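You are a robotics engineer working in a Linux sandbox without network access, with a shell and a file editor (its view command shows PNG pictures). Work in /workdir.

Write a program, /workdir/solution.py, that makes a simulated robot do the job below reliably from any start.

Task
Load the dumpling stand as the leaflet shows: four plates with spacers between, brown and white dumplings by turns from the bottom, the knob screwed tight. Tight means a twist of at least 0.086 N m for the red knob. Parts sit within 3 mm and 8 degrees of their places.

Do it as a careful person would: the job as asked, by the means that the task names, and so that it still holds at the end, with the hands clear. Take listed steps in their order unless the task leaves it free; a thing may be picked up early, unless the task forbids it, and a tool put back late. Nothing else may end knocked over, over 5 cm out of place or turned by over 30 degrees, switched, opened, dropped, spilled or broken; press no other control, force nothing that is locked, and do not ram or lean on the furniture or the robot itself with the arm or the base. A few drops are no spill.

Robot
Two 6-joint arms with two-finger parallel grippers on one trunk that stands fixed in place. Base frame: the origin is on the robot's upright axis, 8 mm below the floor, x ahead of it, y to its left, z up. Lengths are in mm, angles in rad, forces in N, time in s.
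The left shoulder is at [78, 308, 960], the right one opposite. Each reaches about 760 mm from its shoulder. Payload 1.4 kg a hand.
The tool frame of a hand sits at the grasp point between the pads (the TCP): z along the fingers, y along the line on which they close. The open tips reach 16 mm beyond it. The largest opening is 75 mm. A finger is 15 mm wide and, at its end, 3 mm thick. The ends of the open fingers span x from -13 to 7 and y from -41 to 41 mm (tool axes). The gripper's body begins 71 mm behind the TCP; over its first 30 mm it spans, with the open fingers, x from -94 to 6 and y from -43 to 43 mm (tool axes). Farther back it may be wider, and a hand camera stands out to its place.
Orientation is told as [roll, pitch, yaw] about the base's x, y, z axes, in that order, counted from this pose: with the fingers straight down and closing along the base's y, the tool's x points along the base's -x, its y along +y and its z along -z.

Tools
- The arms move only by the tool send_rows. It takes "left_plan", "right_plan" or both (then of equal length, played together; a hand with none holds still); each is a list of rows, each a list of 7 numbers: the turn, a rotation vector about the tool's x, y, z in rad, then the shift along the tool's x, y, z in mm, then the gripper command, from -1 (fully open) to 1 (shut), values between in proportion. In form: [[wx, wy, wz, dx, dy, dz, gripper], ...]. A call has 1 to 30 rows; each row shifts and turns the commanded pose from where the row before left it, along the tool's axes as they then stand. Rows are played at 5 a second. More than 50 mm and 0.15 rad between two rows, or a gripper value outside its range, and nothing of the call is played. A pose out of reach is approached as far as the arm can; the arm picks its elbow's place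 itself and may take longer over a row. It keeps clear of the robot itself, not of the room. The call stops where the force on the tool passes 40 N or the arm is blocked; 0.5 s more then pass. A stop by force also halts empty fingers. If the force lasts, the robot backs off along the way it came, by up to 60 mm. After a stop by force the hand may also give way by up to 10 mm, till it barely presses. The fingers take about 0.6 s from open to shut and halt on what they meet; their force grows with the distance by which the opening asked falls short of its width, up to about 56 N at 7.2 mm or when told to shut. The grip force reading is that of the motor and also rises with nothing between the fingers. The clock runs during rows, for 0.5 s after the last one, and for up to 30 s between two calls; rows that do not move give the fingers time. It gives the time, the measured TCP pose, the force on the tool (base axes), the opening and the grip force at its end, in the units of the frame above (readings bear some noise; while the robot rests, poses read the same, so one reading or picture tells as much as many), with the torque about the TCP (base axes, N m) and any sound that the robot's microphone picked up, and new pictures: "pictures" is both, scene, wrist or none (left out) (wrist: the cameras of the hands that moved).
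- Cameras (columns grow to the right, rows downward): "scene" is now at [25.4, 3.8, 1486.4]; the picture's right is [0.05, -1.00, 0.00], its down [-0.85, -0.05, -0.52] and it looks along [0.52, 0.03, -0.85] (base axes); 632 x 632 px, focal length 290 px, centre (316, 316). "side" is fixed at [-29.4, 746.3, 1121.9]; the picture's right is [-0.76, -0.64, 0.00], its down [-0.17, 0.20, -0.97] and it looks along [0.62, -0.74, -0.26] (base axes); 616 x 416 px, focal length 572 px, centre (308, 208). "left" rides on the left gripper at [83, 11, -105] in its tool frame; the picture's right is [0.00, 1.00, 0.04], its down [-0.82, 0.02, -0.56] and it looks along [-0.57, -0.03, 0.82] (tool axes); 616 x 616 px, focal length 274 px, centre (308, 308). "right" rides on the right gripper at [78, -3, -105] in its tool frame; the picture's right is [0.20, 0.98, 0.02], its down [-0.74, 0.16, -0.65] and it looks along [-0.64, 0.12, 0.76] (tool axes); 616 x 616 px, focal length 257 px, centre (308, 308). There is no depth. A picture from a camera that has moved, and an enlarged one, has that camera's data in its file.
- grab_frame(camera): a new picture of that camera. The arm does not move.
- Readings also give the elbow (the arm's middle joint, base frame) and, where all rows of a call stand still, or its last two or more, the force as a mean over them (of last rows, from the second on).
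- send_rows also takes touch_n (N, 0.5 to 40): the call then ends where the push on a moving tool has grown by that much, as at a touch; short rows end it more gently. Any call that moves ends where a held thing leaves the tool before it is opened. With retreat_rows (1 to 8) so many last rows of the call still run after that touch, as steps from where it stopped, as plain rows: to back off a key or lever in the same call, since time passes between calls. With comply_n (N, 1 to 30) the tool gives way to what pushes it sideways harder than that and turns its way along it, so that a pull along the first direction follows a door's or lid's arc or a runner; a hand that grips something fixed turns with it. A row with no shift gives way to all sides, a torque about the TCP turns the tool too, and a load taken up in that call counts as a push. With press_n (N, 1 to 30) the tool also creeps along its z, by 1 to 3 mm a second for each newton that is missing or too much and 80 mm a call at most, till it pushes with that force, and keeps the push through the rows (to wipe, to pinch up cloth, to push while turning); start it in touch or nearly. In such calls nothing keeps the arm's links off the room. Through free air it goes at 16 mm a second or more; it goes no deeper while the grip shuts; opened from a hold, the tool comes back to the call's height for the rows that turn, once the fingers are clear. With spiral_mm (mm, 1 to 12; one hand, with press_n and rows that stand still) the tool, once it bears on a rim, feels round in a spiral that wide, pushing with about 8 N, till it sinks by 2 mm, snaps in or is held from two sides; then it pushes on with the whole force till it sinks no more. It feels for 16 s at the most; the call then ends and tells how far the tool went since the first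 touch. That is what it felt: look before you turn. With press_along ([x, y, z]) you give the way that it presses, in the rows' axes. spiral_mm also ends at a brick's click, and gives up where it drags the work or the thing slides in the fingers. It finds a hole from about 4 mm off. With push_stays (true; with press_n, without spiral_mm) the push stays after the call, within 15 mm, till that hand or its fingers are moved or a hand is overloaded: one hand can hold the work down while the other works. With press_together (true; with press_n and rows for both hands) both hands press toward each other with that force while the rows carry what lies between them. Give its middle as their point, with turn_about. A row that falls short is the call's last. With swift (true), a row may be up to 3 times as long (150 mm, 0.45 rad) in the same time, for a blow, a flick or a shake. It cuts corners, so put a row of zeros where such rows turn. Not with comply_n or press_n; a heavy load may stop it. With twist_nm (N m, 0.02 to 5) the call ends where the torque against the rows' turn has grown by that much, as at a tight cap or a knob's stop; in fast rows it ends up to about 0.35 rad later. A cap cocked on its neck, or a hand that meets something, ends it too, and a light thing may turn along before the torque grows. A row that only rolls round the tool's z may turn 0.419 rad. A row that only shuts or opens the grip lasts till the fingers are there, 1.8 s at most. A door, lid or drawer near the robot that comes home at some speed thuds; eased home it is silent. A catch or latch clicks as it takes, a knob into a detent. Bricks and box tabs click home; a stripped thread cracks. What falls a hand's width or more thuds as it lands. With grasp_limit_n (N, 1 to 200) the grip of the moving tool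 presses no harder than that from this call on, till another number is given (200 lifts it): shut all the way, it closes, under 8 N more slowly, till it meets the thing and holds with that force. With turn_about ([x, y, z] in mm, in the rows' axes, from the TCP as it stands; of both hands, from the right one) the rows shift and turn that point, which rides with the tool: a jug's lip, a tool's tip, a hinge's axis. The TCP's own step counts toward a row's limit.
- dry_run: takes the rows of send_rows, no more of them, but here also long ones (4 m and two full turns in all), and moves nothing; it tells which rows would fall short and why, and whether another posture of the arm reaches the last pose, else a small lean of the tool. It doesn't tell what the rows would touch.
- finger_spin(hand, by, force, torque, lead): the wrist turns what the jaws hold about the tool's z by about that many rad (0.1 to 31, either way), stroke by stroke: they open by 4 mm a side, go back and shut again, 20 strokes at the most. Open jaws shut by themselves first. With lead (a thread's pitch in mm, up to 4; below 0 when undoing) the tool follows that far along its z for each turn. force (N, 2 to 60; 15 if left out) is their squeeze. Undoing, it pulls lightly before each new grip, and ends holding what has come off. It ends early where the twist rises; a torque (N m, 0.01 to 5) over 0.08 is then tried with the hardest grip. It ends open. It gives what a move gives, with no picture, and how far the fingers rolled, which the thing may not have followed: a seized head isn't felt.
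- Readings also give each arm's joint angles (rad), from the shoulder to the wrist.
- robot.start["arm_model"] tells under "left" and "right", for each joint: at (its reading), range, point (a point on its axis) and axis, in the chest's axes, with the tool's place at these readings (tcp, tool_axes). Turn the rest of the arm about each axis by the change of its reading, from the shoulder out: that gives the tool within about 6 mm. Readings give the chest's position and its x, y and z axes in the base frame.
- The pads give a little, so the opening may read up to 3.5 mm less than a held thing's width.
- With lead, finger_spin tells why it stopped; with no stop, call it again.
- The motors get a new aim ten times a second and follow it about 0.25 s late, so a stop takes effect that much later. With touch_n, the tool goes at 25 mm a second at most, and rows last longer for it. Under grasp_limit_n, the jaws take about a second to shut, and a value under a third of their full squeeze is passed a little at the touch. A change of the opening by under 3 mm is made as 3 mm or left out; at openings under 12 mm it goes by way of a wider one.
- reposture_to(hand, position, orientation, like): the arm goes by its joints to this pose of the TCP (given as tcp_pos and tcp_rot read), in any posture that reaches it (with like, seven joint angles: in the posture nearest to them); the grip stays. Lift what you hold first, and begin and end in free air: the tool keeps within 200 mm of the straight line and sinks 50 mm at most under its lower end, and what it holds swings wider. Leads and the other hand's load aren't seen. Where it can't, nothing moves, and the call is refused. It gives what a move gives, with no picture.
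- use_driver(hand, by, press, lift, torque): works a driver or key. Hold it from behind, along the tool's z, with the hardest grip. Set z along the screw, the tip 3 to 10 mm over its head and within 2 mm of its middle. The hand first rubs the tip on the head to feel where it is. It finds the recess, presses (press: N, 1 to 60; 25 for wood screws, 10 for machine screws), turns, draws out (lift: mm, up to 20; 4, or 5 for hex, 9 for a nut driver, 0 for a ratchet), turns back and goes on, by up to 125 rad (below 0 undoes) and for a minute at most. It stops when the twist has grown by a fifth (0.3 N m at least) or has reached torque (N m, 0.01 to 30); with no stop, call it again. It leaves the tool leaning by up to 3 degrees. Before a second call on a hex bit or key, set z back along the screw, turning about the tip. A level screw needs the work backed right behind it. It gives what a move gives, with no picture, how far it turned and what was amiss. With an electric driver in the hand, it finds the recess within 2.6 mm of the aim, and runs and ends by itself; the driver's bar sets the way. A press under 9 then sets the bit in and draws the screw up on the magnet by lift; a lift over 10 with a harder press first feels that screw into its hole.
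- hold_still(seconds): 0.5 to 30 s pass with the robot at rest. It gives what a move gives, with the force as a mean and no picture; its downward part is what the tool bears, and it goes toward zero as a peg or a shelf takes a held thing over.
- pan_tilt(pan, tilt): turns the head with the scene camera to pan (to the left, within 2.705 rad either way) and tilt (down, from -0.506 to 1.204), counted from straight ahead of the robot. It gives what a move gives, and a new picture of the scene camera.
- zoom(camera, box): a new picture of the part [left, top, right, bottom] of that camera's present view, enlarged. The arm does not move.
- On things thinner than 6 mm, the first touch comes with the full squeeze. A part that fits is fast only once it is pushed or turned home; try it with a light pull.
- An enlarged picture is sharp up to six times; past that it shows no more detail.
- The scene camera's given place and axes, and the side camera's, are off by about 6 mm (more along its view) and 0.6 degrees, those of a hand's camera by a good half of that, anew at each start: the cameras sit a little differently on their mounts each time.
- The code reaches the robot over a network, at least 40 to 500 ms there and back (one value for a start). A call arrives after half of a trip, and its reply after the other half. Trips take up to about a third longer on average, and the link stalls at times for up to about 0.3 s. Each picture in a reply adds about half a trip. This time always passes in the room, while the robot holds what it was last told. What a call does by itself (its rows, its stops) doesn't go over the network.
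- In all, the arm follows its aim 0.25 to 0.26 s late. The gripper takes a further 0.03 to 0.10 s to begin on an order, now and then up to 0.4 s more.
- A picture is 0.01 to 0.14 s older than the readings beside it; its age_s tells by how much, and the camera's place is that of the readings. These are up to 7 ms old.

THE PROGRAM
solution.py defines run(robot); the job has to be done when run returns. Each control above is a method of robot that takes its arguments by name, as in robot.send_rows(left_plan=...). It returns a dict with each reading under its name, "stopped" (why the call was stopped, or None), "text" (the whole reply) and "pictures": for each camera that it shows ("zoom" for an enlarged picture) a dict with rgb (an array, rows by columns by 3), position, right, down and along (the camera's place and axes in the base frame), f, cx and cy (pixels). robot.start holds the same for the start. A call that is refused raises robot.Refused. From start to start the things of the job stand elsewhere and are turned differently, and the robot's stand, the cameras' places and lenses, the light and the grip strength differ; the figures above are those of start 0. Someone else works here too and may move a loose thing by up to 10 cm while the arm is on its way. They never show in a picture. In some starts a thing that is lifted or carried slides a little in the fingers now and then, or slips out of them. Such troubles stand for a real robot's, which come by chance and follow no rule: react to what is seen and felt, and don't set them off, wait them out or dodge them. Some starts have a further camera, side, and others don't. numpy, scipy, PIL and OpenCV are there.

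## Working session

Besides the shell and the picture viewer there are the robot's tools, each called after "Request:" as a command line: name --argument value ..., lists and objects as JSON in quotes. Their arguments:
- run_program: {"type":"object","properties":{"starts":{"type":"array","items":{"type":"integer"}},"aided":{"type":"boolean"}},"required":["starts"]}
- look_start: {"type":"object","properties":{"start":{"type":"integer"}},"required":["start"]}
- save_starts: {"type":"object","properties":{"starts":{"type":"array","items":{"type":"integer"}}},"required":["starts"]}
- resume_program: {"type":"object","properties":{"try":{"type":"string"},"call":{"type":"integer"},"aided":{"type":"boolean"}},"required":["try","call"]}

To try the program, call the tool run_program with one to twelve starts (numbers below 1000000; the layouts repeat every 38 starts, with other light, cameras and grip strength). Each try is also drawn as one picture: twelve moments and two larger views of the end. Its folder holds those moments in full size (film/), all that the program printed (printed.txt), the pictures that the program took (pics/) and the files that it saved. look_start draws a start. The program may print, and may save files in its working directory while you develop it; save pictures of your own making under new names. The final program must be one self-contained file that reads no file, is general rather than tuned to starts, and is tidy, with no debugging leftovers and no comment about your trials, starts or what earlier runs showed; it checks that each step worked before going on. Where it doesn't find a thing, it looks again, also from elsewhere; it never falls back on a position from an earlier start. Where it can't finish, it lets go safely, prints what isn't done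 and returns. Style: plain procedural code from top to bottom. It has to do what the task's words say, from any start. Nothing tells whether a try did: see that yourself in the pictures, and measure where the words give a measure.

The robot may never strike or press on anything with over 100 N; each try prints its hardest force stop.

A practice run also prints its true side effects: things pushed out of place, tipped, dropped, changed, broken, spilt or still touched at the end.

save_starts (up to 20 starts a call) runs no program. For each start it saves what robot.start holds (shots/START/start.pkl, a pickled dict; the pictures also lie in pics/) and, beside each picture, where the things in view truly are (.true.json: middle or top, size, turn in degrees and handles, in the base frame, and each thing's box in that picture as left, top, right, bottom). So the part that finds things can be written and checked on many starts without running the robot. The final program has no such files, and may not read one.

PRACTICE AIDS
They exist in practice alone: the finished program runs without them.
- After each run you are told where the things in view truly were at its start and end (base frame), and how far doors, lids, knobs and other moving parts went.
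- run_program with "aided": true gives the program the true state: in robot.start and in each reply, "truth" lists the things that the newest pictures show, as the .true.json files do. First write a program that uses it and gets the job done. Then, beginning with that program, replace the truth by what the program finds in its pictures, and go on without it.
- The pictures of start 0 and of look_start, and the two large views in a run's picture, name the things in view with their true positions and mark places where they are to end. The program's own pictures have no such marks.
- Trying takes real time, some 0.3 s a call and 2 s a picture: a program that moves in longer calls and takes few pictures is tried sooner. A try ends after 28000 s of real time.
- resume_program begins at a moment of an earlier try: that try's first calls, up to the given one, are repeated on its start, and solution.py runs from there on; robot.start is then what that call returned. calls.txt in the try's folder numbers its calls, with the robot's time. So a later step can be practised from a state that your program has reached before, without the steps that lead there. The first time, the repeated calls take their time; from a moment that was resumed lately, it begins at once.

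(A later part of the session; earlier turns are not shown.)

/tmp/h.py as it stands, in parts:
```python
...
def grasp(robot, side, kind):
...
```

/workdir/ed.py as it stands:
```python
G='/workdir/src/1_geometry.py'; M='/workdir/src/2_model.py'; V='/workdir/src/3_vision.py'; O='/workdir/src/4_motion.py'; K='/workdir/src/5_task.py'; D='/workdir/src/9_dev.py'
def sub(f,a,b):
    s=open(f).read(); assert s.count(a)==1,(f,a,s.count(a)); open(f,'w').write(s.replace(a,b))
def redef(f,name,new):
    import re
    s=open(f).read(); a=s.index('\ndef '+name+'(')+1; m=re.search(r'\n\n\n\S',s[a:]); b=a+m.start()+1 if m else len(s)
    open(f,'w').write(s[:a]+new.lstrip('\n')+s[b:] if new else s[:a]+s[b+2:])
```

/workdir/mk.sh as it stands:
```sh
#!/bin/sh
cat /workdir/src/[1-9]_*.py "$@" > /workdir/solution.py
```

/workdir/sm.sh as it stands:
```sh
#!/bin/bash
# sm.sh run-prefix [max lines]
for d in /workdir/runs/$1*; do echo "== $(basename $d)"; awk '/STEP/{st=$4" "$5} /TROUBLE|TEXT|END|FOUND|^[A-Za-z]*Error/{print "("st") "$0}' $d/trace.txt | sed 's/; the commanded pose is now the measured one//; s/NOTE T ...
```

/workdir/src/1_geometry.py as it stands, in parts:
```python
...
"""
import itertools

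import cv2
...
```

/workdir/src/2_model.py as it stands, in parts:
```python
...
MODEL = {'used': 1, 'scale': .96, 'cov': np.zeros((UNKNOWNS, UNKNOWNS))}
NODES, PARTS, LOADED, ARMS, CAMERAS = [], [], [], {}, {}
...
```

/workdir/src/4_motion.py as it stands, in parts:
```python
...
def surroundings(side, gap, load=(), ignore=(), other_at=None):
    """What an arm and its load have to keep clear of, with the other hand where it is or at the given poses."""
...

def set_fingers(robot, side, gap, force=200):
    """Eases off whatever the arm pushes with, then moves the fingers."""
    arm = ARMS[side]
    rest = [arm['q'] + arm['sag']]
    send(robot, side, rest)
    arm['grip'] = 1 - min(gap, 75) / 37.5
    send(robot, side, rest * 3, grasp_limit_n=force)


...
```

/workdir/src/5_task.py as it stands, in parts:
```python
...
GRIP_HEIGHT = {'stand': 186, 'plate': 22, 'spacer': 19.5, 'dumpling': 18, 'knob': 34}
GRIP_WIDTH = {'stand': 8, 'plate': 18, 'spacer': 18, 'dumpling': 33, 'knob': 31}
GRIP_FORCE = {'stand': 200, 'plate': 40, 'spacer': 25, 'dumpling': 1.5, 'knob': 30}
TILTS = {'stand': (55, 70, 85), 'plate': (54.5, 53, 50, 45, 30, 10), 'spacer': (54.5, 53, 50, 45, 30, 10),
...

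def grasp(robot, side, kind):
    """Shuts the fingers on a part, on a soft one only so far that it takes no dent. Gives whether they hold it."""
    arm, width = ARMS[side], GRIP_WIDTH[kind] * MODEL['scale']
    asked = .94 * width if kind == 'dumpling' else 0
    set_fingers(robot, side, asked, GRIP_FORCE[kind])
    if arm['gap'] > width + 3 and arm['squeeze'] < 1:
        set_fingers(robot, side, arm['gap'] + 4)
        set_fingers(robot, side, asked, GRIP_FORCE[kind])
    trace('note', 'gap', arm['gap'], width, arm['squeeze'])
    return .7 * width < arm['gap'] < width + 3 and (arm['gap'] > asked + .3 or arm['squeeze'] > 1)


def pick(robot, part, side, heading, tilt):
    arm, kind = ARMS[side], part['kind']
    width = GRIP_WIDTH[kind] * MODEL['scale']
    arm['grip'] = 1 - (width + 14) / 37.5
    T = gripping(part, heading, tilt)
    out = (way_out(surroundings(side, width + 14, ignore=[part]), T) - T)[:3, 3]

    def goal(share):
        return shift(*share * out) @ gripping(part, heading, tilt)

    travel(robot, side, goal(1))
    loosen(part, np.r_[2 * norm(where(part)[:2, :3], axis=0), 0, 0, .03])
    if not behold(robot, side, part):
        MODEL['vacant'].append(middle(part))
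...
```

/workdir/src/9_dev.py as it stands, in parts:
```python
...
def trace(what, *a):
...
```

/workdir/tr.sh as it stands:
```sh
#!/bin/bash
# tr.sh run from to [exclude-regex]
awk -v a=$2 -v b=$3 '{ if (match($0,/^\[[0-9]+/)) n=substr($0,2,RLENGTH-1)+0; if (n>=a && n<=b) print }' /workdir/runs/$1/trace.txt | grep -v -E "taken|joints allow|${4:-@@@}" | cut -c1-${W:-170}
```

```bash
cd /workdir && cat > /tmp/e.py <<'EOF'
from ed import *
sub(K, "'dumpling': 33, 'knob': 31}", "'dumpling': 32.6, 'knob': 31}")
sub(K, "'dumpling': 1.5, 'knob': 30}", "'dumpling': 1, 'knob': 30}")
redef(K, 'grasp', '''def grasp(robot, side, kind):
    """Shuts the fingers, on a soft part at first only so far that it takes no dent. Gives whether they hold it."""
    arm, width = ARMS[side], GRIP_WIDTH[kind] * MODEL['scale']
    for _ in range(2):
        if kind == 'dumpling' and arm['grip'] < 1:
            with contextlib.suppress(RuntimeError):
                set_fingers(robot, side, width - 5, GRIP_FORCE[kind], 12)
        set_fingers(robot, side, 0, GRIP_FORCE[kind])
        trace('note', 'gap', arm['gap'], width, arm['squeeze'])
        if arm['gap'] < width + 3 or arm['squeeze'] > 1:
            return .7 * width < arm['gap'] < width + 3
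        set_fingers(robot, side, max(width + 15, arm['gap'] + 4))
    return False
''')
sub(K, "arm['grip'] = 1 - (width + 14) / 37.5", "arm['grip'] = 1 - (width + 15) / 37.5")
sub(K, "surroundings(side, width + 14, ignore=[part])", "surroundings(side, width + 15, ignore=[part])")
sub(O, "def set_fingers(robot, side, gap, force=200):", "def set_fingers(robot, side, gap, force=200, rows=3):")
sub(O, "rest * 3, grasp", "rest * rows, grasp")
sub(G, "import itertools\n", "import contextlib\nimport itertools\n")
EOF
PYTHONPATH=. python3 /tmp/e.py; ./mk.sh; W=130 ./sm.sh 019 9
```

```text
== 019_start10
(0 plate) [50 112s] ! something has been moved 
(0 plate) [57 126s] FOUND st4 0.43 [447. 121. 743.] lean 0.13 0.79
(0 plate) [85 181s] ! something has been moved 
(0 plate) [92 196s] FOUND st4 0.43 [440. 129. 743.] lean 0.16 0.78
(0 plate) [148 282s] ! the held plate or the stand is not where it should be 
(0 plate) [155 299s] FOUND st4 0.44 [419. 159. 742.] lean 0.13 0.78
(0 plate) [155 299s] FOUND sp18 0.53 [370. 102. 747.] lean 1.42 0.93
(0 plate) [155 299s] FOUND sp19 0.51 [356. 184. 747.] lean 1.19 0.87
(1 dumpling) [202 388s] TEXT send_rows ['stopped in row 3 (right hand): the held thing left the tool']
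== 019_start11
(1 dumpling) [73 157s] TEXT send_rows ['stopped in row 3 (right hand): the held thing left the tool']
(1 dumpling) [73 157s] ! the right arm was stopped: stopped in row 3 (right hand): the held thing left the tool 
(1 dumpling) [91 202s] TEXT send_rows ['stopped in row 3 (right hand): the held thing left the tool']
(1 dumpling) [91 202s] ! the right arm was stopped: stopped in row 3 (right hand): the held thing left the tool 
(1 dumpling) [110 249s] TEXT send_rows ['stopped in row 3 (right hand): the held thing left the tool']
(1 dumpling) [110 249s] ! the right arm was stopped: stopped in row 3 (right hand): the held thing left the tool 
(1 dumpling) [128 294s] TEXT send_rows ['stopped in row 3 (right hand): the held thing left the tool']
(1 dumpling) [128 294s] ! the right arm was stopped: stopped in row 3 (right hand): the held thing left the tool 
(1 dumpling) [147 340s] TEXT send_rows ['stopped in row 3 (right hand): the held thing left the tool']
== 019_start12
(0 plate) [35 87s] TEXT send_rows ['stopped in row 6 (left hand): the held thing left the tool']
(0 plate) [35 87s] ! the left arm was stopped: stopped in row 6 (left hand): the held thing left the tool 
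(0 plate) [44 103s] FOUND pl1 0.34 [416. 247. 752.] lean 0.14 0.83
(1 dumpling) [96 201s] TEXT send_rows ['stopped in row 3 (right hand): the held thing left the tool']
(1 dumpling) [96 201s] ! the right arm was stopped: stopped in row 3 (right hand): the held thing left the tool 
(1 dumpling) [115 244s] TEXT send_rows ['stopped in row 3 (right hand): the held thing left the tool']
(1 dumpling) [115 244s] ! the right arm was stopped: stopped in row 3 (right hand): the held thing left the tool 
(2 dumpling) [185 377s] TEXT send_rows ['stopped in row 13 (right hand): the held thing left the tool']
(2 dumpling) [185 377s] ! the right arm was stopped: stopped in row 13 (right hand): the held thing left the tool 
== 019_start14
(1 dumpling) [76 168s] TEXT send_rows ['stopped in row 3 (right hand): the held thing left the tool']
(1 dumpling) [76 168s] ! the right arm was stopped: stopped in row 3 (right hand): the held thing left the tool 
(2 dumpling) [148 313s] TEXT send_rows ['stopped in row 3 (right hand): the held thing left the tool']
(2 dumpling) [148 313s] ! the right arm was stopped: stopped in row 3 (right hand): the held thing left the tool 
(3 dumpling) [196 409s] TEXT send_rows ['stopped in row 3 (right hand): the held thing left the tool']
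(3 dumpling) [196 409s] ! the right arm was stopped: stopped in row 3 (right hand): the held thing left the tool 
(6 dumpling) [360 695s] TEXT send_rows ['stopped in row 3 (right hand): the held thing left the tool']
(6 dumpling) [360 695s] ! the right arm was stopped: stopped in row 3 (right hand): the held thing left the tool 
(7 dumpling) [431 838s] TEXT send_rows ['stopped in row 3 (right hand): the held thing left the tool']
== 019_start16
(1 dumpling) [71 160s] FOUND br9 0.43 [ 458. -185.  768.] lean 2.17 0.99
(2 dumpling) [121 258s] TEXT send_rows ['stopped in row 3 (right hand): the held thing left the tool']
(2 dumpling) [121 258s] ! the right arm was stopped: stopped in row 3 (right hand): the held thing left the tool 
(2 dumpling) [140 299s] TEXT send_rows ['stopped in row 3 (right hand): the held thing left the tool']
(2 dumpling) [140 299s] ! the right arm was stopped: stopped in row 3 (right hand): the held thing left the tool 
(2 dumpling) [158 340s] TEXT send_rows ['stopped in row 3 (right hand): the held thing left the tool']
(2 dumpling) [158 340s] ! the right arm was stopped: stopped in row 3 (right hand): the held thing left the tool 
(6 dumpling) [314 578s] TEXT send_rows ['stopped in row 3 (right hand): the held thing left the tool']
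(6 dumpling) [314 578s] ! the right arm was stopped: stopped in row 3 (right hand): the held thing left the tool 
== 019_start18
(1 dumpling) [112 190s] TEXT send_rows ['stopped in row 3 (right hand): the held thing left the tool']
(1 dumpling) [112 190s] ! the right arm was stopped: stopped in row 3 (right hand): the held thing left the tool 
(1 dumpling) [130 233s] TEXT send_rows ['stopped in row 3 (right hand): the held thing left the tool']
(1 dumpling) [130 233s] ! the right arm was stopped: stopped in row 3 (right hand): the held thing left the tool 
(1 dumpling) [150 276s] TEXT send_rows ['stopped in row 3 (right hand): the held thing left the tool']
(1 dumpling) [150 276s] ! the right arm was stopped: stopped in row 3 (right hand): the held thing left the tool 
(1 dumpling) [170 321s] TEXT send_rows ['stopped in row 3 (right hand): the held thing left the tool']
(1 dumpling) [170 321s] ! the right arm was stopped: stopped in row 3 (right hand): the held thing left the tool 
(3 dumpling) [257 474s] TEXT send_rows ['stopped in row 3 (right hand): the held thing left the tool']
== 019_start19
(0 []) [6 10s] FOUND kn17 0.56 [340.  -1. 769.] lean 80.02 0.98
(1 dumpling) [81 180s] TEXT send_rows ['stopped in row 3 (right hand): the held thing left the tool']
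(1 dumpling) [81 180s] ! the right arm was stopped: stopped in row 3 (right hand): the held thing left the tool 
(1 dumpling) [102 228s] TEXT send_rows ['stopped in row 3 (right hand): the held thing left the tool']
(1 dumpling) [102 228s] ! the right arm was stopped: stopped in row 3 (right hand): the held thing left the tool 
(1 dumpling) [122 274s] TEXT send_rows ['stopped in row 3 (right hand): the held thing left the tool']
(1 dumpling) [122 274s] ! the right arm was stopped: stopped in row 3 (right hand): the held thing left the tool 
(1 dumpling) [142 320s] TEXT send_rows ['stopped in row 3 (right hand): the held thing left the tool']
(1 dumpling) [142 320s] ! the right arm was stopped: stopped in row 3 (right hand): the held thing left the tool 
== 019_start2
(1 dumpling) [108 206s] TEXT send_rows ['stopped in row 3 (right hand): the held thing left the tool']
(1 dumpling) [108 206s] ! the right arm was stopped: stopped in row 3 (right hand): the held thing left the tool 
(1 dumpling) [116 224s] FOUND br9 0.44 [ 412. -475.  763.] lean 2.21 0.94
(2 dumpling) [153 300s] FOUND br7 0.47 [ 498. -364.  763.] lean 1.69 0.91
(7 dumpling) [340 646s] TEXT send_rows ['stopped in row 3 (right hand): the held thing left the tool']
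(7 dumpling) [340 646s] ! the right arm was stopped: stopped in row 3 (right hand): the held thing left the tool 
(7 dumpling) [358 692s] ! the fingers did not get hold of the dumpling 
(7 dumpling) [377 739s] ! the fingers did not get hold of the dumpling 
(7 dumpling) [395 783s] ! the fingers did not get hold of the dumpling 
== 019_start3
(2 dumpling) [111 216s] TEXT send_rows ['stopped in row 3 (right hand): the held thing left the tool']
(2 dumpling) [111 216s] ! the right arm was stopped: stopped in row 3 (right hand): the held thing left the tool 
(2 dumpling) [130 259s] TEXT send_rows ['stopped in row 3 (right hand): the held thing left the tool']
(2 dumpling) [130 259s] ! the right arm was stopped: stopped in row 3 (right hand): the held thing left the tool 
(2 dumpling) [138 275s] FOUND br5 0.48 [464. -71. 760.] lean 0.42 0.67
(3 dumpling) [181 349s] TEXT send_rows ['stopped in row 3 (right hand): the held thing left the tool']
(3 dumpling) [181 349s] ! the right arm was stopped: stopped in row 3 (right hand): the held thing left the tool 
(6 dumpling) [299 539s] TEXT send_rows ['stopped in row 3 (right hand): the held thing left the tool']
(6 dumpling) [299 539s] ! the right arm was stopped: stopped in row 3 (right hand): the held thing left the tool 
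== 019_start6
(1 dumpling) [68 164s] TEXT send_rows ['stopped in row 15 (right hand): the held thing left the tool']
(1 dumpling) [68 164s] ! the right arm was stopped: stopped in row 15 (right hand): the held thing left the tool 
(2 dumpling) [105 248s] ! the top plate did not turn as it should 
(3 dumpling) [166 389s] TEXT send_rows ['stopped in row 19 (right hand): the held thing left the tool']
(3 dumpling) [166 389s] ! the right arm was stopped: stopped in row 19 (right hand): the held thing left the tool 
(3 dumpling) [175 405s] FOUND br7 0.40 [ 430. -263.  768.] lean 2.32 0.87
(3 dumpling) [175 405s] FOUND wh11 0.70 [ 394. -264.  768.] lean 0.95 1.00
(3 dumpling) [186 439s] TEXT send_rows ['stopped in row 1 (right hand): the held thing left the tool']
(3 dumpling) [186 439s] ! the right arm was stopped: stopped in row 1 (right hand): the held thing left the tool 
== 019_start7
(1 dumpling) [69 140s] TEXT send_rows ['stopped in row 3 (right hand): the held thing left the tool']
(1 dumpling) [69 140s] ! the right arm was stopped: stopped in row 3 (right hand): the held thing left the tool 
(1 dumpling) [87 182s] TEXT send_rows ['stopped in row 3 (right hand): the held thing left the tool']
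(1 dumpling) [87 182s] ! the right arm was stopped: stopped in row 3 (right hand): the held thing left the tool 
(1 dumpling) [106 227s] TEXT send_rows ['stopped in row 3 (right hand): the held thing left the tool']
(1 dumpling) [106 227s] ! the right arm was stopped: stopped in row 3 (right hand): the held thing left the tool 
(1 dumpling) [124 269s] TEXT send_rows ['stopped in row 3 (right hand): the held thing left the tool']
(1 dumpling) [124 269s] ! the right arm was stopped: stopped in row 3 (right hand): the held thing left the tool 
(1 dumpling) [138 303s] ! the dumpling is not where it was 
== 019_start8
(3 dumpling) [179 342s] TEXT send_rows ['stopped in row 1 (right hand): the held thing left the tool']
(3 dumpling) [179 342s] ! the right arm was stopped: stopped in row 1 (right hand): the held thing left the tool 
(12 dumpling) [487 881s] TEXT send_rows ['stopped in row 3 (right hand): the held thing left the tool']
(12 dumpling) [487 881s] ! the right arm was stopped: stopped in row 3 (right hand): the held thing left the tool 
(16 dumpling) [636 1131s] TEXT send_rows ['stopped in row 3 (right hand): the held thing left the tool']
(16 dumpling) [636 1131s] ! the right arm was stopped: stopped in row 3 (right hand): the held thing left the tool 
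(17 dumpling) [704 1264s] TEXT send_rows ['stopped in row 3 (right hand): the held thing left the tool']
(17 dumpling) [704 1264s] ! the right arm was stopped: stopped in row 3 (right hand): the held thing left the tool 
(20 [('wh11',) [1246 2164s] END 20 cpu 138.33
```

```bash
cd /workdir && W=210 ./tr.sh 019_start10 0 160 "drive|settle" | head -120
```

```text
[1 1s] STEP 0 []
[6 9s] look scene survey s=0.960 0 
[6 9s] look scene survey s=0.960 0 
[6 9s] look scene survey s=0.960 0 
[6 9s] STEP 0 []
[8 30s] look left calibrate s=0.924 21 
[10 35s] look left calibrate s=0.925 4 
[12 40s] look left calibrate s=0.923 18 
[14 44s] look left calibrate s=0.922 19 st4:0.78/10(-0.8 -0.4 1.4|0.2 -0.0)
[16 48s] look left calibrate s=0.921 18 
[18 55s] look right calibrate s=0.922 20 
[20 59s] look right calibrate s=0.921 14 
[22 65s] look right calibrate s=0.921 12 
[24 68s] look right calibrate s=0.921 17 
[26 72s] look right calibrate s=0.921 12 
[26 72s] STEP 0 plate steel []
[26 72s] PLAN 179.71 st4 [461. 113. 743.] left [-25.  55.] [476. 113. 737.] 0.00
[28 76s] look left behold<pick s=0.920 9 
[31 80s] look left behold<pick s=0.920 8 
[34 83s] NOTE gap 6.80 7.36 53.30
[35 85s] TRUTH stand foot (447.0, 121.0, 829.0, 1, -80.0)
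[36 85s] look left pick<make_room s=0.920 11 st4*:0.76/2(1.2 -0.1 -0.2|1.5 0.0)
[37 88s] TRUTH stand foot (450.0, 126.0, 830.0, 1, -79.0)
[38 88s] look left set_down<make_room s=0.920 11 st4*:0.75/0(0.6 -0.5 -0.1|0.3 -0.0)
[39 90s] TRUTH stand foot (457.0, 119.0, 832.0, 6, -74.0)
[40 91s] TRUTH stand foot (459.0, 118.0, 833.0, 7, -73.0)
[41 92s] TRUTH stand foot (460.0, 118.0, 833.0, 8, -73.0)
[42 94s] TRUTH stand foot (461.0, 117.0, 833.0, 8, -73.0)
[44 97s] TRUTH stand foot (449.0, 121.0, 828.0, 0, -71.0)
[47 103s] look left inspect<make_room s=0.920 12 st4:0.45/17(-20.9 -3.5 0.1|0.3 -0.1)
[48 103s] look right inspect<make_room s=0.920 8 st4:0.86/36(-26.4 14.1 0.2|0.1 0.2) pl2:0.55/1
[48 103s] PLAN 24.69 pl0 [356. 443. 747.] left [56. 54.] [474. 111. 751.] -0.02
[50 112s] look left behold<pick s=0.920 2 
[50 112s] NOTE TROUBLE something has been moved 
[50 112s] STEP 0 plate steel [('st4', 2.2)]
[57 126s] look scene survey<recover s=0.920 18 st4:0.23/20(-2.9 8.8 -0.1|0.1 0.1)
[57 126s] look scene survey<recover s=0.921 9 st4:0.26/20(-1.9 8.9 0.1|0.1 0.1)
[57 126s] look scene survey<recover s=0.920 9 
[57 126s] FOUND st4 0.43 [447. 121. 743.] lean 0.13 0.79
[57 126s] PLAN 179.72 st4 [447. 121. 743.] left [-25.  55.] [472. 121. 737.] 0.00
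[59 134s] look left behold<pick s=0.920 9 
[62 138s] look left behold<pick s=0.920 9 
[67 144s] NOTE gap 6.80 7.36 52.90
[68 146s] TRUTH stand foot (429.0, 130.0, 829.0, 1, -73.0)
[68 146s] TRUTH black spacer (374.0, 103.0, 748.0, 0, 168.0)
[69 146s] look left pick<make_room s=0.920 13 st4*:0.79/1(0.7 -0.4 0.2|1.5 0.0) wh15:0.55/0
[70 149s] TRUTH stand foot (444.0, 133.0, 831.0, 2, -70.0)
[71 149s] look left set_down<make_room s=0.920 11 st4*:0.81/1(-0.2 -0.9 -0.1|0.3 -0.0)
[72 151s] TRUTH stand foot (452.0, 127.0, 832.0, 7, -67.0)
[73 152s] TRUTH stand foot (454.0, 125.0, 833.0, 8, -66.0)
[74 153s] TRUTH stand foot (455.0, 125.0, 833.0, 9, -66.0)
[77 157s] TRUTH stand foot (442.0, 129.0, 828.0, 0, -64.0)
[81 169s] look left inspect<make_room s=0.921 12 st4:0.47/16(-19.5 -6.3 -0.0|0.2 -0.2) sp19:0.90/16(-1.4 -0.4 -0.0|0.0 -1.0) sp20:0.87/17(0.8 -0.1 -0.1|0.3 -0.3)
[82 169s] look right inspect<make_room s=0.921 8 st4:0.87/31(-28.7 9.1 0.4|0.2 0.3) sp19:0.87/34(-0.9 -0.8 0.4|0.4 0.1)
[83 172s] PLAN 24.84 pl0 [355. 443. 747.] left [56. 54.] [467. 119. 751.] -0.02
[85 181s] look left behold<pick s=0.921 2 
[85 181s] NOTE TROUBLE something has been moved 
[85 181s] STEP 0 plate steel [('st4', 2.1), ('sp19', 2.0)]
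[92 196s] look scene survey<recover s=0.920 18 st4:0.06/6
[92 196s] look scene survey<recover s=0.920 9 st4:0.05/4 sp19:0.76/9(-0.5 0.0 0.0|0.5 -0.1)
[92 196s] look scene survey<recover s=0.920 9 
[92 196s] FOUND st4 0.43 [440. 129. 743.] lean 0.16 0.78
[92 196s] PLAN 182.39 st4 [440. 129. 743.] left [ 6. 55.] [470. 129. 737.] 0.00
[94 204s] look left behold<pick s=0.920 4 
[98 209s] look left behold<pick s=0.920 4 
[101 213s] NOTE gap 6.40 7.36 52.60
[102 215s] TRUTH stand foot (420.0, 141.0, 831.0, 5, -67.0)
[102 215s] TRUTH black spacer (373.0, 102.0, 748.0, 0, 167.0)
[103 215s] look left pick<make_room s=0.921 6 st4*:0.84/0(0.4 -0.2 0.4|0.2 0.0)
[104 218s] TRUTH stand foot (437.0, 150.0, 836.0, 11, -104.0)
[104 218s] TRUTH black spacer (359.0, 183.0, 748.0, 0, 168.0)
[105 218s] look left set_down<make_room s=0.921 12 st4*:0.81/1(-0.9 -0.8 -0.1|0.6 -0.0)
[106 221s] TRUTH stand foot (446.0, 143.0, 838.0, 17, -104.0)
[107 222s] TRUTH stand foot (447.0, 143.0, 839.0, 18, -105.0)
[108 223s] TRUTH stand foot (448.0, 143.0, 839.0, 19, -105.0)
[110 225s] TRUTH stand foot (448.0, 142.0, 839.0, 19, -105.0)
[116 233s] TRUTH stand foot (421.0, 158.0, 828.0, 0, -103.0)
[120 245s] look left inspect<make_room s=0.921 12 st4:0.32/37(-9.7 -29.3 -0.2|0.6 -0.2) sp19:0.93/33(-2.0 -1.0 0.5|0.2 1.7)
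[121 245s] look right inspect<make_room s=0.921 7 st4:0.07/2 sp19:0.69/56(-1.2 -1.8 0.7|0.5 0.1) sp18:0.11/0
[121 245s] PLAN 25.45 pl0 [355. 443. 747.] left [56. 54.] [470. 128. 752.] -0.02
[124 256s] look left behold<pick s=0.921 2 
[128 261s] look left behold<pick s=0.921 3 
[139 273s] NOTE gap 17.20 16.58 36.00
[141 275s] seek pl0 [0.4  0.49 0.63 0.72 0.73 0.7  0.57 0.44 0.35]
[141 275s] look left pick<fetch s=0.921 2 pl0*:0.80/0(-0.3 -0.2 -0.1|0.1 -1.3)
[141 275s] NOTE hold 8.25 [-32.77  -1.  ] tilt 54.18
[143 282s] look left sight<start_on_rod s=0.921 10 pl0*:0.83/1(-0.7 -0.1 0.0|0.2 0.1)
[144 282s] look right sight<start_on_rod s=0.921 7 pl0*:0.72/4(0.9 0.7 0.0|0.2 0.6) st4:0.06/1 sp19:0.18/0 sp18:0.14/0
[145 282s] look left sight<start_on_rod s=0.921 10 pl0*:0.84/1(-1.3 -0.6 0.1|0.1 0.0) st4:0.67/13(6.4 -5.0 -0.1|0.0 -0.0)
[146 282s] look right sight<start_on_rod s=0.921 7 pl0*:0.76/2(0.9 0.6 -0.2|0.1 0.4) st4:0.09/0 sp19:0.20/0 sp18:0.15/0
[147 282s] look left sight<start_on_rod s=0.921 10 pl0*:0.83/0(-1.0 -0.9 0.2|0.1 -0.6)
[148 282s] look right sight<start_on_rod s=0.922 7 pl0*:0.76/3(1.1 0.9 -0.2|0.1 0.4) st4:0.05/4 sp19:0.20/1 sp18:0.16/0
[148 282s] NOTE TROUBLE the held plate or the stand is not where it should be 
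[148 282s] STEP 0 plate steel [('st4', 3.0), ('sp18', 3.0), ('sp19', 3.0)]
[150 287s] NOTE gap 17.20 16.59 36.00
[155 299s] look scene survey<recover s=0.921 18 st4:0.02/0 sp19:0.47/2 sp18:0.31/1
[155 299s] look scene survey<recover s=0.922 8 st4:0.02/0 sp19:0.44/2 sp18:0.26/1
[155 299s] look scene survey<recover s=0.921 9 
[155 299s] FOUND st4 0.44 [419. 159. 742.] lean 0.13 0.78
[155 299s] FOUND sp18 0.53 [370. 102. 747.] lean 1.42 0.93
[155 299s] FOUND sp19 0.51 [356. 184. 747.] lean 1.19 0.87
[155 299s] NOTE hold 8.17 [-41.48  -1.  ] tilt 54.22
[158 314s] look left sight<start_on_rod s=0.922 14 pl0*:0.80/1(0.5 -0.4 0.0|0.3 -0.4)
[159 314s] look right sight<start_on_rod s=0.921 8 pl0*:0.82/1(0.0 -0.2 -0.0|0.1 0.1)
```

```bash
cd /workdir && W=210 ./tr.sh 019_start10 26 47 ; grep -l "make_room" runs/01[5-9]*/trace.txt; ls runs/019_start10 | head -20; ls runs/019_start10/film
```

```text
[26 72s] look right calibrate s=0.921 12 
[26 72s] STEP 0 plate steel []
[26 72s] PLAN 179.71 st4 [461. 113. 743.] left [-25.  55.] [476. 113. 737.] 0.00
[27 76s]   drive left 11 [-1  1 -1 -1  1 -1] [-0.5  1.5  1.1 -7.3 -1.1 -4.6] F [-2.3, 0.6, -0.5] gap 21.60
[28 76s] look left behold<pick s=0.920 9 
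[29 78s]   drive left 5 [-1  1  1 -1  1 -1] [-0.1 -0.5  1.7 -3.9  5.1  3.7] F [0.2, -0.1, 0.5] gap 21.60
[29 78s]  settle pick<make_room left 0 [0.51 0.69 0.2 ]
[30 80s]   drive left 5 [-1  1  1 -1  1  1] [-1.   1.6 -3.3  2.4  3.8 -0.1] F [0.8, 0.6, 0.1] gap 21.60
[31 80s] look left behold<pick s=0.920 8 
[32 81s]   drive left 1 [ 0  1  0 -1  1  0] [-0.  -0.1  0.  -3.2  1.5  0. ] F [-0.3, -0.1, -0.3] gap 21.60
[32 81s]  settle pick<make_room left 1 [ 0.4  -0.08  0.41]
[34 83s] NOTE gap 6.80 7.36 53.30
[35 85s] TRUTH stand foot (447.0, 121.0, 829.0, 1, -80.0)
[35 85s]   drive left 5 [ 0 -1 -1  1  0  0] [  0.  -27.9 -21.3 -48.5   0.    0. ] F [0.6, -0.7, -5.4] gap 6.80
[36 85s] look left pick<make_room s=0.920 11 st4*:0.76/2(1.2 -0.1 -0.2|1.5 0.0)
[37 88s] TRUTH stand foot (450.0, 126.0, 830.0, 1, -79.0)
[37 88s]   drive left 6 [ 1 -1 -1 -1 -1 -1] [ -1.5 -20.  -24.7 -80.6   4.6   3.6] F [-1.5, -0.6, -6.4] gap 6.80
[38 88s] look left set_down<make_room s=0.920 11 st4*:0.75/0(0.6 -0.5 -0.1|0.3 -0.0)
[39 90s] TRUTH stand foot (457.0, 119.0, 832.0, 6, -74.0)
[39 90s]   drive left 6 [-1  1  1 -1  1  1] [  2.3   3.1  -1.4 -38.1  -0.5  -3.5] F [-2.1, 0.4, 0.9] gap 6.80
[40 91s] TRUTH stand foot (459.0, 118.0, 833.0, 7, -73.0)
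[40 91s]   drive left 1 [ 1  1  0 -1  0 -1] [  3.    8.6  -0.  -22.6  14.9   2.9] F [-2.0, 0.2, 0.4] gap 6.80
[41 92s] TRUTH stand foot (460.0, 118.0, 833.0, 8, -73.0)
[41 92s]   drive left 1 [ 0  1  0 -1  1  1] [ 0.   2.9  0.  -8.3  6.4  1.3] F [-2.5, -0.2, 0.8] gap 6.80
[41 92s]  settle set_down<make_room left 2 [0.94 0.99 0.12]
[42 94s] TRUTH stand foot (461.0, 117.0, 833.0, 8, -73.0)
[42 94s]   drive left 5 [0 1 0 0 0 0] [ 0.   6.3  0.   8.7  0.  -0. ] F [-3.5, -0.6, 1.9] gap 6.80
[44 97s] TRUTH stand foot (449.0, 121.0, 828.0, 0, -71.0)
[45 100s]   drive left 10 [ 1 -1  1  1 -1  1] [ 0.8  6.8  3.6 23.3 -6.6 -1.1] F [1.3, -0.6, 0.0] gap 15.80
[46 103s]   drive left 10 [ 1  1 -1  1 -1  1] [  0.5  -6.8   7.8  17.  -13.3   1.1] F [-1.2, -0.5, -0.5] gap 75.00
[47 103s] look left inspect<make_room s=0.920 12 st4:0.45/17(-20.9 -3.5 0.1|0.3 -0.1)
runs/017_start0/trace.txt
runs/017_start18/trace.txt
runs/019_start10/trace.txt
runs/019_start18/trace.txt
runs/019_start2/trace.txt
runs/019_start8/trace.txt
c0001.pkl
c0006.pkl
c0026.pkl
c0050.pkl
c0085.pkl
c0148.pkl
c0178.pkl
c0202.pkl
c0220.pkl
c0239.pkl
c0278.pkl
c0301.pkl
c0319.pkl
c0339.pkl
c0376.pkl
c0384.pkl
c0419.pkl
c0440.pkl
c0483.pkl
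c0523.pkl
00_0s.png
01_55s.png
02_112s.png
03_160s.png
04_230s.png
05_327s.png
06_512s.png
07_713s.png
08_890s.png
09_1040s.png
10_1285s.png
11_1462s.png
```

```bash
cd /workdir && for r in 017_start0 017_start18 019_start18 019_start2 019_start8; do echo == $r; grep -E "PLAN .* st4|TRUTH stand foot|make_room|drive.*gap [67]\.|TROUBLE" runs/$r/trace.txt | grep -v "look\|settle" | awk '{n=substr($1,2)+0; if (n<110) print}' | cut -c1-150 | head -32; done
```

```text
== 017_start0
[26 68s] PLAN 30.50 st4 [647. -33. 757.] left [-30.  70.] [627. -28. 752.] 0.00
[34 82s] TRUTH stand foot (643.0, -34.0, 851.0, 1, 175.0)
[34 82s]   drive left 6 [ 1 -1 -1  1 -1  0] [  0.6 -28.1  -9.  -19.4   8.5   0. ] F [-0.1, 0.3, -3.9] gap 6.70
[36 84s] TRUTH stand foot (622.0, -27.0, 855.0, 7, 169.0)
[36 84s]   drive left 6 [-1 -1  1 -1 -1 -1] [  0.  -32.9  -2.9 -37.    3.   -0.4] F [3.8, -2.2, -4.5] gap 6.70
[38 86s] TRUTH stand foot (621.0, -26.0, 856.0, 8, 168.0)
[38 86s]   drive left 3 [ 1 -1  1 -1 -1 -1] [  1.1  -3.1   2.8 -12.4   3.2   1.5] F [2.7, -2.6, -1.1] gap 6.70
[39 87s] TRUTH stand foot (621.0, -26.0, 856.0, 9, 168.0)
[39 87s]   drive left 1 [ 0  0  1 -1  1  1] [ 0.  -0.   8.3 -9.1  1.   0.1] F [1.6, -1.4, 1.2] gap 6.70
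[40 88s]   drive left 1 [0 0 0 1 0 0] [ 0. -0.  0.  5.  0.  0.] F [-0.2, -0.3, 0.1] gap 6.70
[41 89s]   drive left 1 [0 0 0 1 1 0] [-0.   0.  -0.   6.   3.8  0. ] F [1.8, -0.5, -1.2] gap 6.70
[42 90s] TRUTH stand foot (621.0, -26.0, 856.0, 9, 169.0)
[42 90s]   drive left 1 [0 0 0 1 1 0] [ 0.  -0.   0.   5.2 -1.2  0. ] F [0.0, -1.0, -0.8] gap 6.70
[43 92s]   drive left 5 [0 1 0 0 0 0] [ 0.   6.3 -0.   0.   0.   0. ] F [-2.2, 1.2, 0.6] gap 6.70
[44 94s] TRUTH stand foot (632.0, -35.0, 850.0, 0, 168.0)
== 017_start18
[26 67s] PLAN 30.50 st4 [624. -73. 754.] left [-33.  70.] [599. -63. 748.] 0.00
[36 81s] TRUTH stand foot (602.0, -76.0, 852.0, 0, -174.0)
[36 81s]   drive left 6 [ 1 -1 -1  1 -1  0] [ -0.7 -31.5 -10.3 -15.2   1.6   9.3] F [0.7, -0.5, -2.9] gap 6.70
[38 83s] TRUTH stand foot (573.0, -61.0, 854.0, 3, -175.0)
[38 83s]   drive left 6 [-1 -1  1 -1 -1  1] [ -2.1 -26.  -15.  -34.2  -4.2  -4.1] F [2.8, -1.7, -3.2] gap 6.70
[40 85s] TRUTH stand foot (575.0, -60.0, 854.0, 2, -173.0)
[40 85s]   drive left 3 [ 1 -1  1 -1 -1 -1] [ -0.8  -2.7   3.3 -12.8  -5.5  -5.7] F [2.8, -1.5, -0.4] gap 7.00
[41 86s]   drive left 1 [ 0  0  1 -1 -1 -1] [ 0.  -0.   8.6 -7.8 -9.3 -2.7] F [1.2, -0.7, -0.5] gap 7.00
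[42 87s]   drive left 1 [-1  0  0  1  0 -1] [-6.6  0.  -0.   9.4 -0.  -4.7] F [0.9, 0.6, -0.8] gap 7.00
[43 88s]   drive left 1 [ 0  0  0  1 -1 -1] [-0.  -0.   0.   8.2 -5.7 -3.3] F [0.9, 0.7, -1.7] gap 7.00
[44 89s]   drive left 1 [ 0  0  0  1 -1 -1] [ 0.   0.  -0.   7.7 -6.5 -3.1] F [0.4, -0.6, -0.5] gap 7.00
[45 90s]   drive left 1 [ 0  0  0  1 -1 -1] [-0.   0.  -0.   8.4 -3.6 -3.3] F [2.1, -1.1, 0.1] gap 7.00
[46 91s]   drive left 1 [ 0  0  0  1 -1 -1] [-0.  -0.  -0.   7.9 -1.8 -3.2] F [2.1, -0.2, -1.5] gap 7.00
[47 92s]   drive left 1 [ 0  0  0  1 -1 -1] [-0.   0.   0.   6.7  0.7 -3. ] F [1.5, -0.5, -1.0] gap 7.00
[48 93s]   drive left 1 [ 0  0  0  1  0 -1] [ 0.  -0.   0.   7.2 -6.3 -2.4] F [2.3, 0.5, -0.5] gap 7.00
[49 95s]   drive left 5 [0 1 0 0 0 0] [ 0.   6.7  0.  -0.   0.  -0. ] F [-0.2, 1.6, -0.2] gap 7.00
[50 96s] TRUTH stand foot (578.0, -63.0, 852.0, 0, -173.0)
== 019_start18
[26 71s] PLAN 178.98 st4 [624. -73. 754.] left [-33.  70.] [604. -58. 748.] 0.00
[36 85s] TRUTH stand foot (604.0, -73.0, 853.0, 1, -171.0)
[36 85s]   drive left 5 [ 1 -1 -1  1 -1  0] [ -3.5 -31.6  -8.5 -15.8   1.5   0. ] F [1.1, -0.5, -3.5] gap 7.00
[38 87s] TRUTH stand foot (582.0, -58.0, 856.0, 5, -169.0)
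[38 87s]   drive left 6 [ 1 -1  1 -1 -1 -1] [ -0.9 -28.  -12.3 -29.   -9.7   1.3] F [2.7, -1.8, -3.5] gap 7.00
[40 88s] TRUTH stand foot (582.0, -59.0, 856.0, 5, -169.0)
[40 88s]   drive left 3 [-1 -1  1 -1 -1 -1] [ -3.5  -1.8   7.5 -15.9  -8.1  -3.8] F [3.3, -1.3, -0.6] gap 7.00
[41 90s] TRUTH stand foot (582.0, -59.0, 856.0, 5, -170.0)
[41 90s]   drive left 1 [ 0  0  1 -1 -1 -1] [-0.  -0.   2.5 11.1 -3.  -3.6] F [0.8, -0.4, 0.3] gap 7.00
[42 90s]   drive left 1 [ 0  0  0  1 -1 -1] [-0.  -0.   0.  14.9 -2.8 -3.3] F [0.5, -1.0, -1.1] gap 7.00
[43 91s]   drive left 1 [ 0  0  0  1 -1 -1] [-0.   0.  -0.  16.  -2.6 -3.1] F [0.5, -0.4, -0.8] gap 7.00
[44 92s]   drive left 1 [ 0  0  0  1 -1 -1] [-0.   0.  -0.  16.  -1.5 -3.1] F [1.7, -0.3, -1.0] gap 7.00
[45 93s]   drive left 1 [ 0  0  0  1 -1 -1] [-0.   0.   0.  14.8 -2.3 -3.9] F [1.2, -0.8, -1.1] gap 7.00
[46 94s]   drive left 1 [ 0  0  0  1 -1 -1] [-0.  -0.   0.  14.4 -1.7 -2.5] F [1.6, -0.8, -1.3] gap 7.00
[47 95s] TRUTH stand foot (583.0, -59.0, 856.0, 5, -170.0)
[47 95s]   drive left 1 [ 0  0  0  1 -1 -1] [-0.   0.   0.  10.7 -1.7  0.8] F [3.4, -2.0, -1.5] gap 7.00
[48 96s]   drive left 1 [ 0  0  0  1 -1  0] [-0.  -0.  -0.  15.2 -2.6 -0. ] F [1.7, -0.3, -1.2] gap 7.00
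[49 97s]   drive left 1 [ 0  0  0  1 -1  0] [-0.   0.  -0.  14.4 -3.5  0. ] F [1.7, -1.0, 0.2] gap 7.00
[50 98s]   drive left 1 [ 0  0  0  1 -1  0] [-0.  -0.   8.1  7.2  3.8 -0. ] F [2.5, -1.8, -0.3] gap 7.00
[51 100s]   drive left 5 [0 1 0 0 0 0] [-0.  5.  0. -0. -0.  0.] F [-1.2, 1.7, 1.0] gap 7.00
[53 102s] TRUTH stand foot (589.0, -64.0, 852.0, 0, -170.0)
== 019_start2
[26 75s] PLAN 179.30 st4 [ 446. -108.  752.] right [26. 55.] [ 466. -123.  746.] 0.00
[35 88s] TRUTH stand foot (426.0, -108.0, 836.0, 0, -101.0)
[35 88s]   drive right 5 [-1 -1 -1  1  1 -1] [  2.1 -26.6 -24.9 -46.5  -8.5   2.2] F [-0.2, 0.2, -6.1] gap 7.20
[37 91s] TRUTH stand foot (438.0, -121.0, 838.0, 1, -104.0)
[37 91s]   drive right 6 [-1  1 -1 -1 -1  1] [ -2.  -27.1 -27.7 -64.5 -10.7  -8.7] F [-1.6, -0.1, -6.3] gap 7.20
[38 91s] TRUTH stand foot (438.0, -122.0, 838.0, 1, -104.0)
[39 93s] TRUTH stand foot (441.0, -119.0, 838.0, 3, -107.0)
[39 93s]   drive right 4 [ 1 -1  1 -1 -1 -1] [ -1.5   8.7   0.4 -42.3  -7.6  -1.4] F [-1.0, 0.5, 0.8] gap 7.20
[40 94s] TRUTH stand foot (444.0, -117.0, 839.0, 4, -108.0)
[40 94s]   drive right 1 [ 0  1  0 -1 -1  0] [  0.   12.5  -0.  -17.6  -9.1  -0. ] F [-1.9, -0.1, 1.7] gap 7.20
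[41 95s] TRUTH stand foot (444.0, -116.0, 839.0, 5, -108.0)
[41 95s]   drive right 1 [ 0  1  0 -1 -1 -1] [-0.   8.   0.  -9.6 -6.1 -1.1] F [-2.3, -0.4, 2.4] gap 7.20
[42 96s] TRUTH stand foot (445.0, -116.0, 840.0, 5, -109.0)
[42 96s]   drive right 1 [ 0  0  1 -1 -1  0] [ 0.   0.   2.4  2.3 -7.1 -0. ] F [-0.4, 0.8, 1.3] gap 7.20
[43 98s]   drive right 1 [ 0  0  0  1 -1 -1] [-0.  -0.  -0.  10.4 -6.5 -0.9] F [-2.4, -0.1, 0.7] gap 7.20
[44 99s] TRUTH stand foot (445.0, -116.0, 839.0, 5, -109.0)
[44 99s]   drive right 1 [ 0  0  0  1 -1  0] [-0.   0.   0.   9.1 -3.5 -0. ] F [-1.1, 0.5, 1.1] gap 7.20
[45 100s]   drive right 1 [-1  0  0  1  0 -1] [-9.7 -0.  -0.  10.   0.  -2.7] F [-1.8, 1.6, 1.3] gap 7.20
[46 101s]   drive right 1 [-1  0  0  1  0 -1] [ -1.5   0.   -0.    9.3 -22.8  -1.9] F [-3.1, 1.7, 2.0] gap 7.20
[47 102s]   drive right 1 [ 0  0  0  1 -1  0] [-0.   0.   0.   8.8 -9.5 -7.1] F [-1.1, 1.5, 0.9] gap 7.20
[48 103s]   drive right 1 [ 0  0  0  1 -1 -1] [ 0.   0.   0.   9.3 -9.6 -2.8] F [-1.8, 1.0, 1.5] gap 7.20
[49 104s]   drive right 1 [ 0  0  0  1 -1 -1] [-0.   0.   0.   8.3 -5.  -2.6] F [-1.9, 0.6, 0.7] gap 7.20
[50 106s]   drive right 5 [0 1 0 0 0 0] [-0.   7.8  0.   0.   0.  -0. ] F [-2.7, -0.1, 3.0] gap 7.20
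[52 109s] TRUTH stand foot (438.0, -118.0, 836.0, 0, -110.0)
[53 112s] TRUTH stand foot (437.0, -118.0, 836.0, 0, -110.0)
[108 206s] NOTE TROUBLE the right arm was stopped: stopped in row 3 (right hand): the held thing left the tool; the commanded pose is now the measured
== 019_start8
[26 74s] PLAN 179.26 st4 [533. 115. 749.] left [-21.  55.] [548. 110. 743.] 0.00
[35 89s] TRUTH stand foot (523.0, 112.0, 838.0, 1, -71.0)
[35 89s]   drive left 5 [ 1 -1 -1  1 -1  1] [  0.8 -28.5 -19.8 -34.2   2.6  -7.3] F [0.2, 0.3, -3.2] gap 7.00
[37 91s] TRUTH stand foot (524.0, 114.0, 838.0, 1, -71.0)
[37 91s]   drive left 5 [ 1 -1 -1 -1 -1 -1] [ -0.7 -26.2 -15.5 -80.5  -1.2  -4.4] F [1.2, -0.5, -4.6] gap 7.00
[39 94s] TRUTH stand foot (529.0, 109.0, 838.0, 1, -67.0)
[39 94s]   drive left 5 [-1  1  1 -1 -1 -1] [  0.1   2.5  -0.2 -51.5  -2.3  -3.4] F [-1.1, 0.9, 1.0] gap 7.00
[40 95s] TRUTH stand foot (530.0, 109.0, 839.0, 2, -66.0)
[40 95s]   drive left 1 [ 0  1  0 -1  0 -1] [ -0.   10.1  -0.  -41.1  -0.   -1.7] F [-4.3, 1.6, 0.5] gap 7.00
[41 96s] TRUTH stand foot (531.0, 108.0, 839.0, 2, -66.0)
[41 96s]   drive left 1 [ 0  0  1 -1 -1  0] [  0.    0.   -1.8 -15.4  -3.9   0. ] F [-1.4, -0.6, 1.2] gap 7.00
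[42 97s]   drive left 1 [ 0  0  0 -1  0 -1] [ -0.   -0.    0.  -14.1   0.   -2. ] F [-0.3, 0.6, 0.3] gap 7.00
[43 98s]   drive left 1 [ 0  0  0 -1  0  0] [  0.   -0.    0.  -13.3  -0.    0. ] F [-1.9, 0.7, -0.2] gap 7.00
[44 100s]   drive left 1 [ 0  0  0 -1  0 -1] [ -0.    0.    0.  -13.3   0.   -2. ] F [-0.9, 0.2, 1.1] gap 7.00
[45 101s]   drive left 1 [ 0  0  0 -1  0  0] [  0.   -0.    0.  -12.8  -0.    0. ] F [-0.7, 0.9, 0.4] gap 7.00
[46 102s]   drive left 1 [ 0  0  0 -1  0  0] [  0.    0.    0.  -12.9  -0.    0. ] F [-1.7, 0.8, 0.0] gap 7.00
[47 103s] TRUTH stand foot (531.0, 108.0, 839.0, 2, -65.0)
[47 103s]   drive left 1 [ 0  0  0 -1  0 -1] [ -0.    0.   -0.  -12.1  -0.    0.8] F [0.1, 0.5, -0.3] gap 7.00
[48 104s]   drive left 1 [ 0  0  0 -1  0  0] [  0.   -0.   -0.  -10.9  -0.   -0. ] F [0.2, -0.3, 0.1] gap 7.00
[49 106s]   drive left 1 [ 0  0  0 -1  0  0] [  0.   0.   0. -12.   0.   0.] F [-1.3, 0.3, -0.2] gap 7.00
[50 108s]   drive left 5 [0 1 0 0 0 0] [-0.   6.5 -0.   0.   0.  -0. ] F [-2.7, 0.3, 2.0] gap 7.00
[52 110s] TRUTH stand foot (527.0, 109.0, 837.0, 0, -65.0)
```

View /workdir/runs/019_start10/film/01_55s.png

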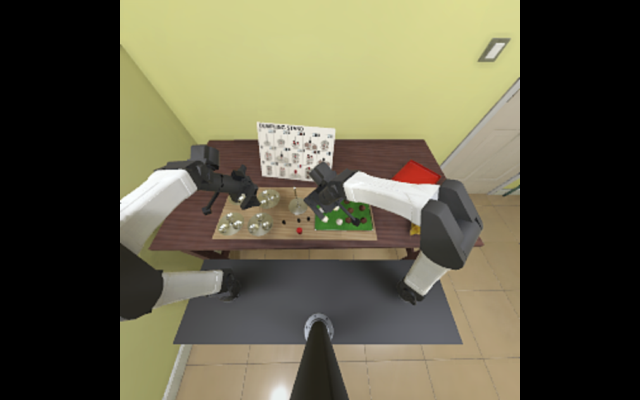

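```bash
cd /workdir && for d in runs/017*; do echo "== $d"; awk '/STEP/{st=$4" "$5} /TROUBLE|END|FOUND/{print "("st") "$0}' $d/trace.txt | sed 's/; the commanded pose is now the measured one//; s/NOTE TROUBLE/!/' | cut -c1-110 | head -12; done; diff <(sed -n '/^def make_room/,/^def inspect/p' src_v3/5_task.py) <(sed -n '/^def make_room/,/^def inspect/p' src/5_task.py); cat mr.py
```

```text
== runs/017_start0
(10 plate) [380 662s] ! the left arm was stopped: stopped in row 5 (left hand): the held thing left the tool 
(10 plate) [387 677s] FOUND pl0 0.36 [525. 157. 765.] lean 0.38 0.77
(15 plate) [584 1006s] ! the left arm was stopped: stopped in row 6 (left hand): the held thing left the tool 
(15 plate) [591 1022s] FOUND pl1 0.33 [717. 285. 765.] lean 0.14 0.70
(20 6) [847 1482s] ! the fingers did not get hold of the knob 
(20 []) [1100 1955s] END 20 cpu 149.13
== runs/017_start1
(20 []) [951 1582s] END 20 cpu 140.25
== runs/017_start13
(0 []) [6 8s] FOUND kn17 0.46 [ 427. -118.  751.] lean 80.08 1.00
(3 dumpling) [153 281s] ! the right arm was stopped: stopped in row 6 (right hand): the held thing left the to
(3 dumpling) [160 297s] FOUND br8 0.43 [ 508. -370.  758.] lean 3.67 0.98
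(20 []) [907 1550s] END 20 cpu 128.62
== runs/017_start15
(20 []) [911 1574s] END 20 cpu 122.22
== runs/017_start17
(20 4) [700 1236s] ! the fingers did not get hold of the knob 
(20 []) [834 1513s] END 20 cpu 128.29
== runs/017_start18
(8 dumpling) [300 509s] ! the dumpling is not where it was 
(8 dumpling) [305 522s] FOUND wh15 0.40 [678.  78. 767.] lean 1.62 0.62
(8 dumpling) [305 522s] FOUND wh16 0.39 [697. 255. 767.] lean 1.81 0.62
(11 dumpling) [401 679s] FOUND wh16 0.75 [ 585. -406.  768.] lean 0.07 0.98
(18 dumpling) [635 1035s] ! the dumpling is not where it was 
(18 dumpling) [640 1047s] FOUND wh15 0.74 [ 588. -328.  768.] lean 0.86 0.99
(20 7) [801 1324s] ! the fingers did not get hold of the knob 
(19 knob) [830 1379s] ! the fingers did not get hold of the knob 
(19 knob) [832 1382s] ! the right arm fell short of its aim 
(20 []) [995 1658s] END 20 cpu 135.86
== runs/017_start2
(1 dumpling) [65 144s] FOUND wh15 0.71 [ 459. -262.  761.] lean 2.78 0.94
(14 spacer) [455 856s] ! no spacer can be reached 
(14 spacer) [462 882s] ! no spacer can be reached 
(14 spacer) [469 906s] ! no spacer can be reached 
(14 spacer) [476 932s] ! no spacer can be reached 
(14 spacer) [483 956s] ! no spacer can be reached 
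(14 spacer) [490 981s] ! no spacer can be reached 
(14 spacer) [497 1006s] ! no spacer can be reached 
(14 spacer) [504 1031s] ! no spacer can be reached 
(14 spacer) [506 1043s] END 14 cpu 81.05
== runs/017_start3
(4 spacer) [177 332s] ! the spacer is not where it was 
(4 spacer) [182 344s] FOUND sp19 0.58 [548. 172. 754.] lean 0.78 0.96
(7 dumpling) [280 512s] FOUND wh16 0.38 [660. 382. 761.] lean 2.20 0.61
(17 dumpling) [626 1072s] FOUND wh16 0.33 [ 773. -105.  764.] lean 124.52 0.59
(18 dumpling) [679 1164s] ! no dumpling can be reached 
(18 dumpling) [686 1188s] ! no dumpling can be reached 
(18 dumpling) [693 1212s] ! no dumpling can be reached 
(18 dumpling) [700 1236s] ! no dumpling can be reached 
(18 dumpling) [707 1260s] ! no dumpling can be reached 
(18 dumpling) [714 1284s] ! no dumpling can be reached 
(18 dumpling) [721 1308s] ! no dumpling can be reached 
(18 dumpling) [728 1332s] ! no dumpling can be reached 
== runs/017_start4
(20 []) [881 1424s] END 20 cpu 123.35
== runs/017_start5
(0 []) [6 10s] FOUND kn17 0.52 [360.  90. 765.] lean 80.03 1.00
(20 []) [881 1587s] END 20 cpu 128.51
== runs/017_start6
(0 plate) [53 120s] ! the plate does not sit on the stand 
(0 plate) [58 132s] FOUND st4 0.43 [ 464. -126.  757.] lean 0.12 0.76
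(0 plate) [81 215s] ! the left arm was stopped: stopped in row 6 (left hand): the held thing left the tool 
(0 plate) [88 230s] FOUND pl2 0.33 [477.  77. 764.] lean 0.22 0.79
(4 spacer) [254 569s] ! the fingers did not get hold of the spacer 
(4 spacer) [262 588s] FOUND sp18 0.55 [318. -50. 763.] lean 0.16 0.92
(9 spacer) [427 930s] ! no further black spacer is to be seen 
(9 spacer) [444 995s] ! no further black spacer is to be seen 
(9 spacer) [459 1046s] ! no further black spacer is to be seen 
(9 spacer) [474 1098s] ! no further black spacer is to be seen 
(9 spacer) [489 1149s] ! no further black spacer is to be seen 
(9 spacer) [504 1201s] ! no further black spacer is to be seen 
== runs/017_start9
(8 dumpling) [284 582s] FOUND wh13 0.71 [ 523. -445.  763.] lean 1.96 0.94
(20 []) [847 1690s] END 20 cpu 123.46
8c8,9
<         return far < 668 - spare and room_at(point, stand) > 58 + spare and (rim > 62 or not spare)
---
>         return (far < 668 - spare and point[0] < stand['home'][0] + 40 - spare
>                 and room_at(point, stand) > 58 + spare and (rim > 62 or not spare))
11,12c12,13
<         steps = sorted(itertools.product(range(-160, 21, 5), range(-120, 121, 5), [0]), key=norm)
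<         points = (on_rod(0) + step for step in steps if fits(on_rod(0) + step, 12))
---
>         steps = sorted(itertools.product(range(-160, 101, 5), range(-120, 121, 5), [0]), key=norm)
>         points = (on_rod(0) + step for spare in (10, 3) for step in steps if fits(on_rod(0) + step, spare))
exec(open('/workdir/dev.py').read())
def pick(robot,*g): print('   grip',g[1],np.degrees(g[2:]),end=' ')
def set_down(robot,side,part,t): print('move',t['point']-on_rod(0),end='')
def inspect(*a): pass
for d in sorted(glob.glob('/workdir/runs/017*')+glob.glob('/workdir/runs/011_start1[169]')):
    restore(d+'/c0026.pkl'); MODEL['troubles']=0; MODEL['stand'].setdefault('home',on_rod(0)); print(d[-11:],on_rod(0),round(room_at(on_rod(0),MODEL['stand'])),end=''); make_room(None); print()
```

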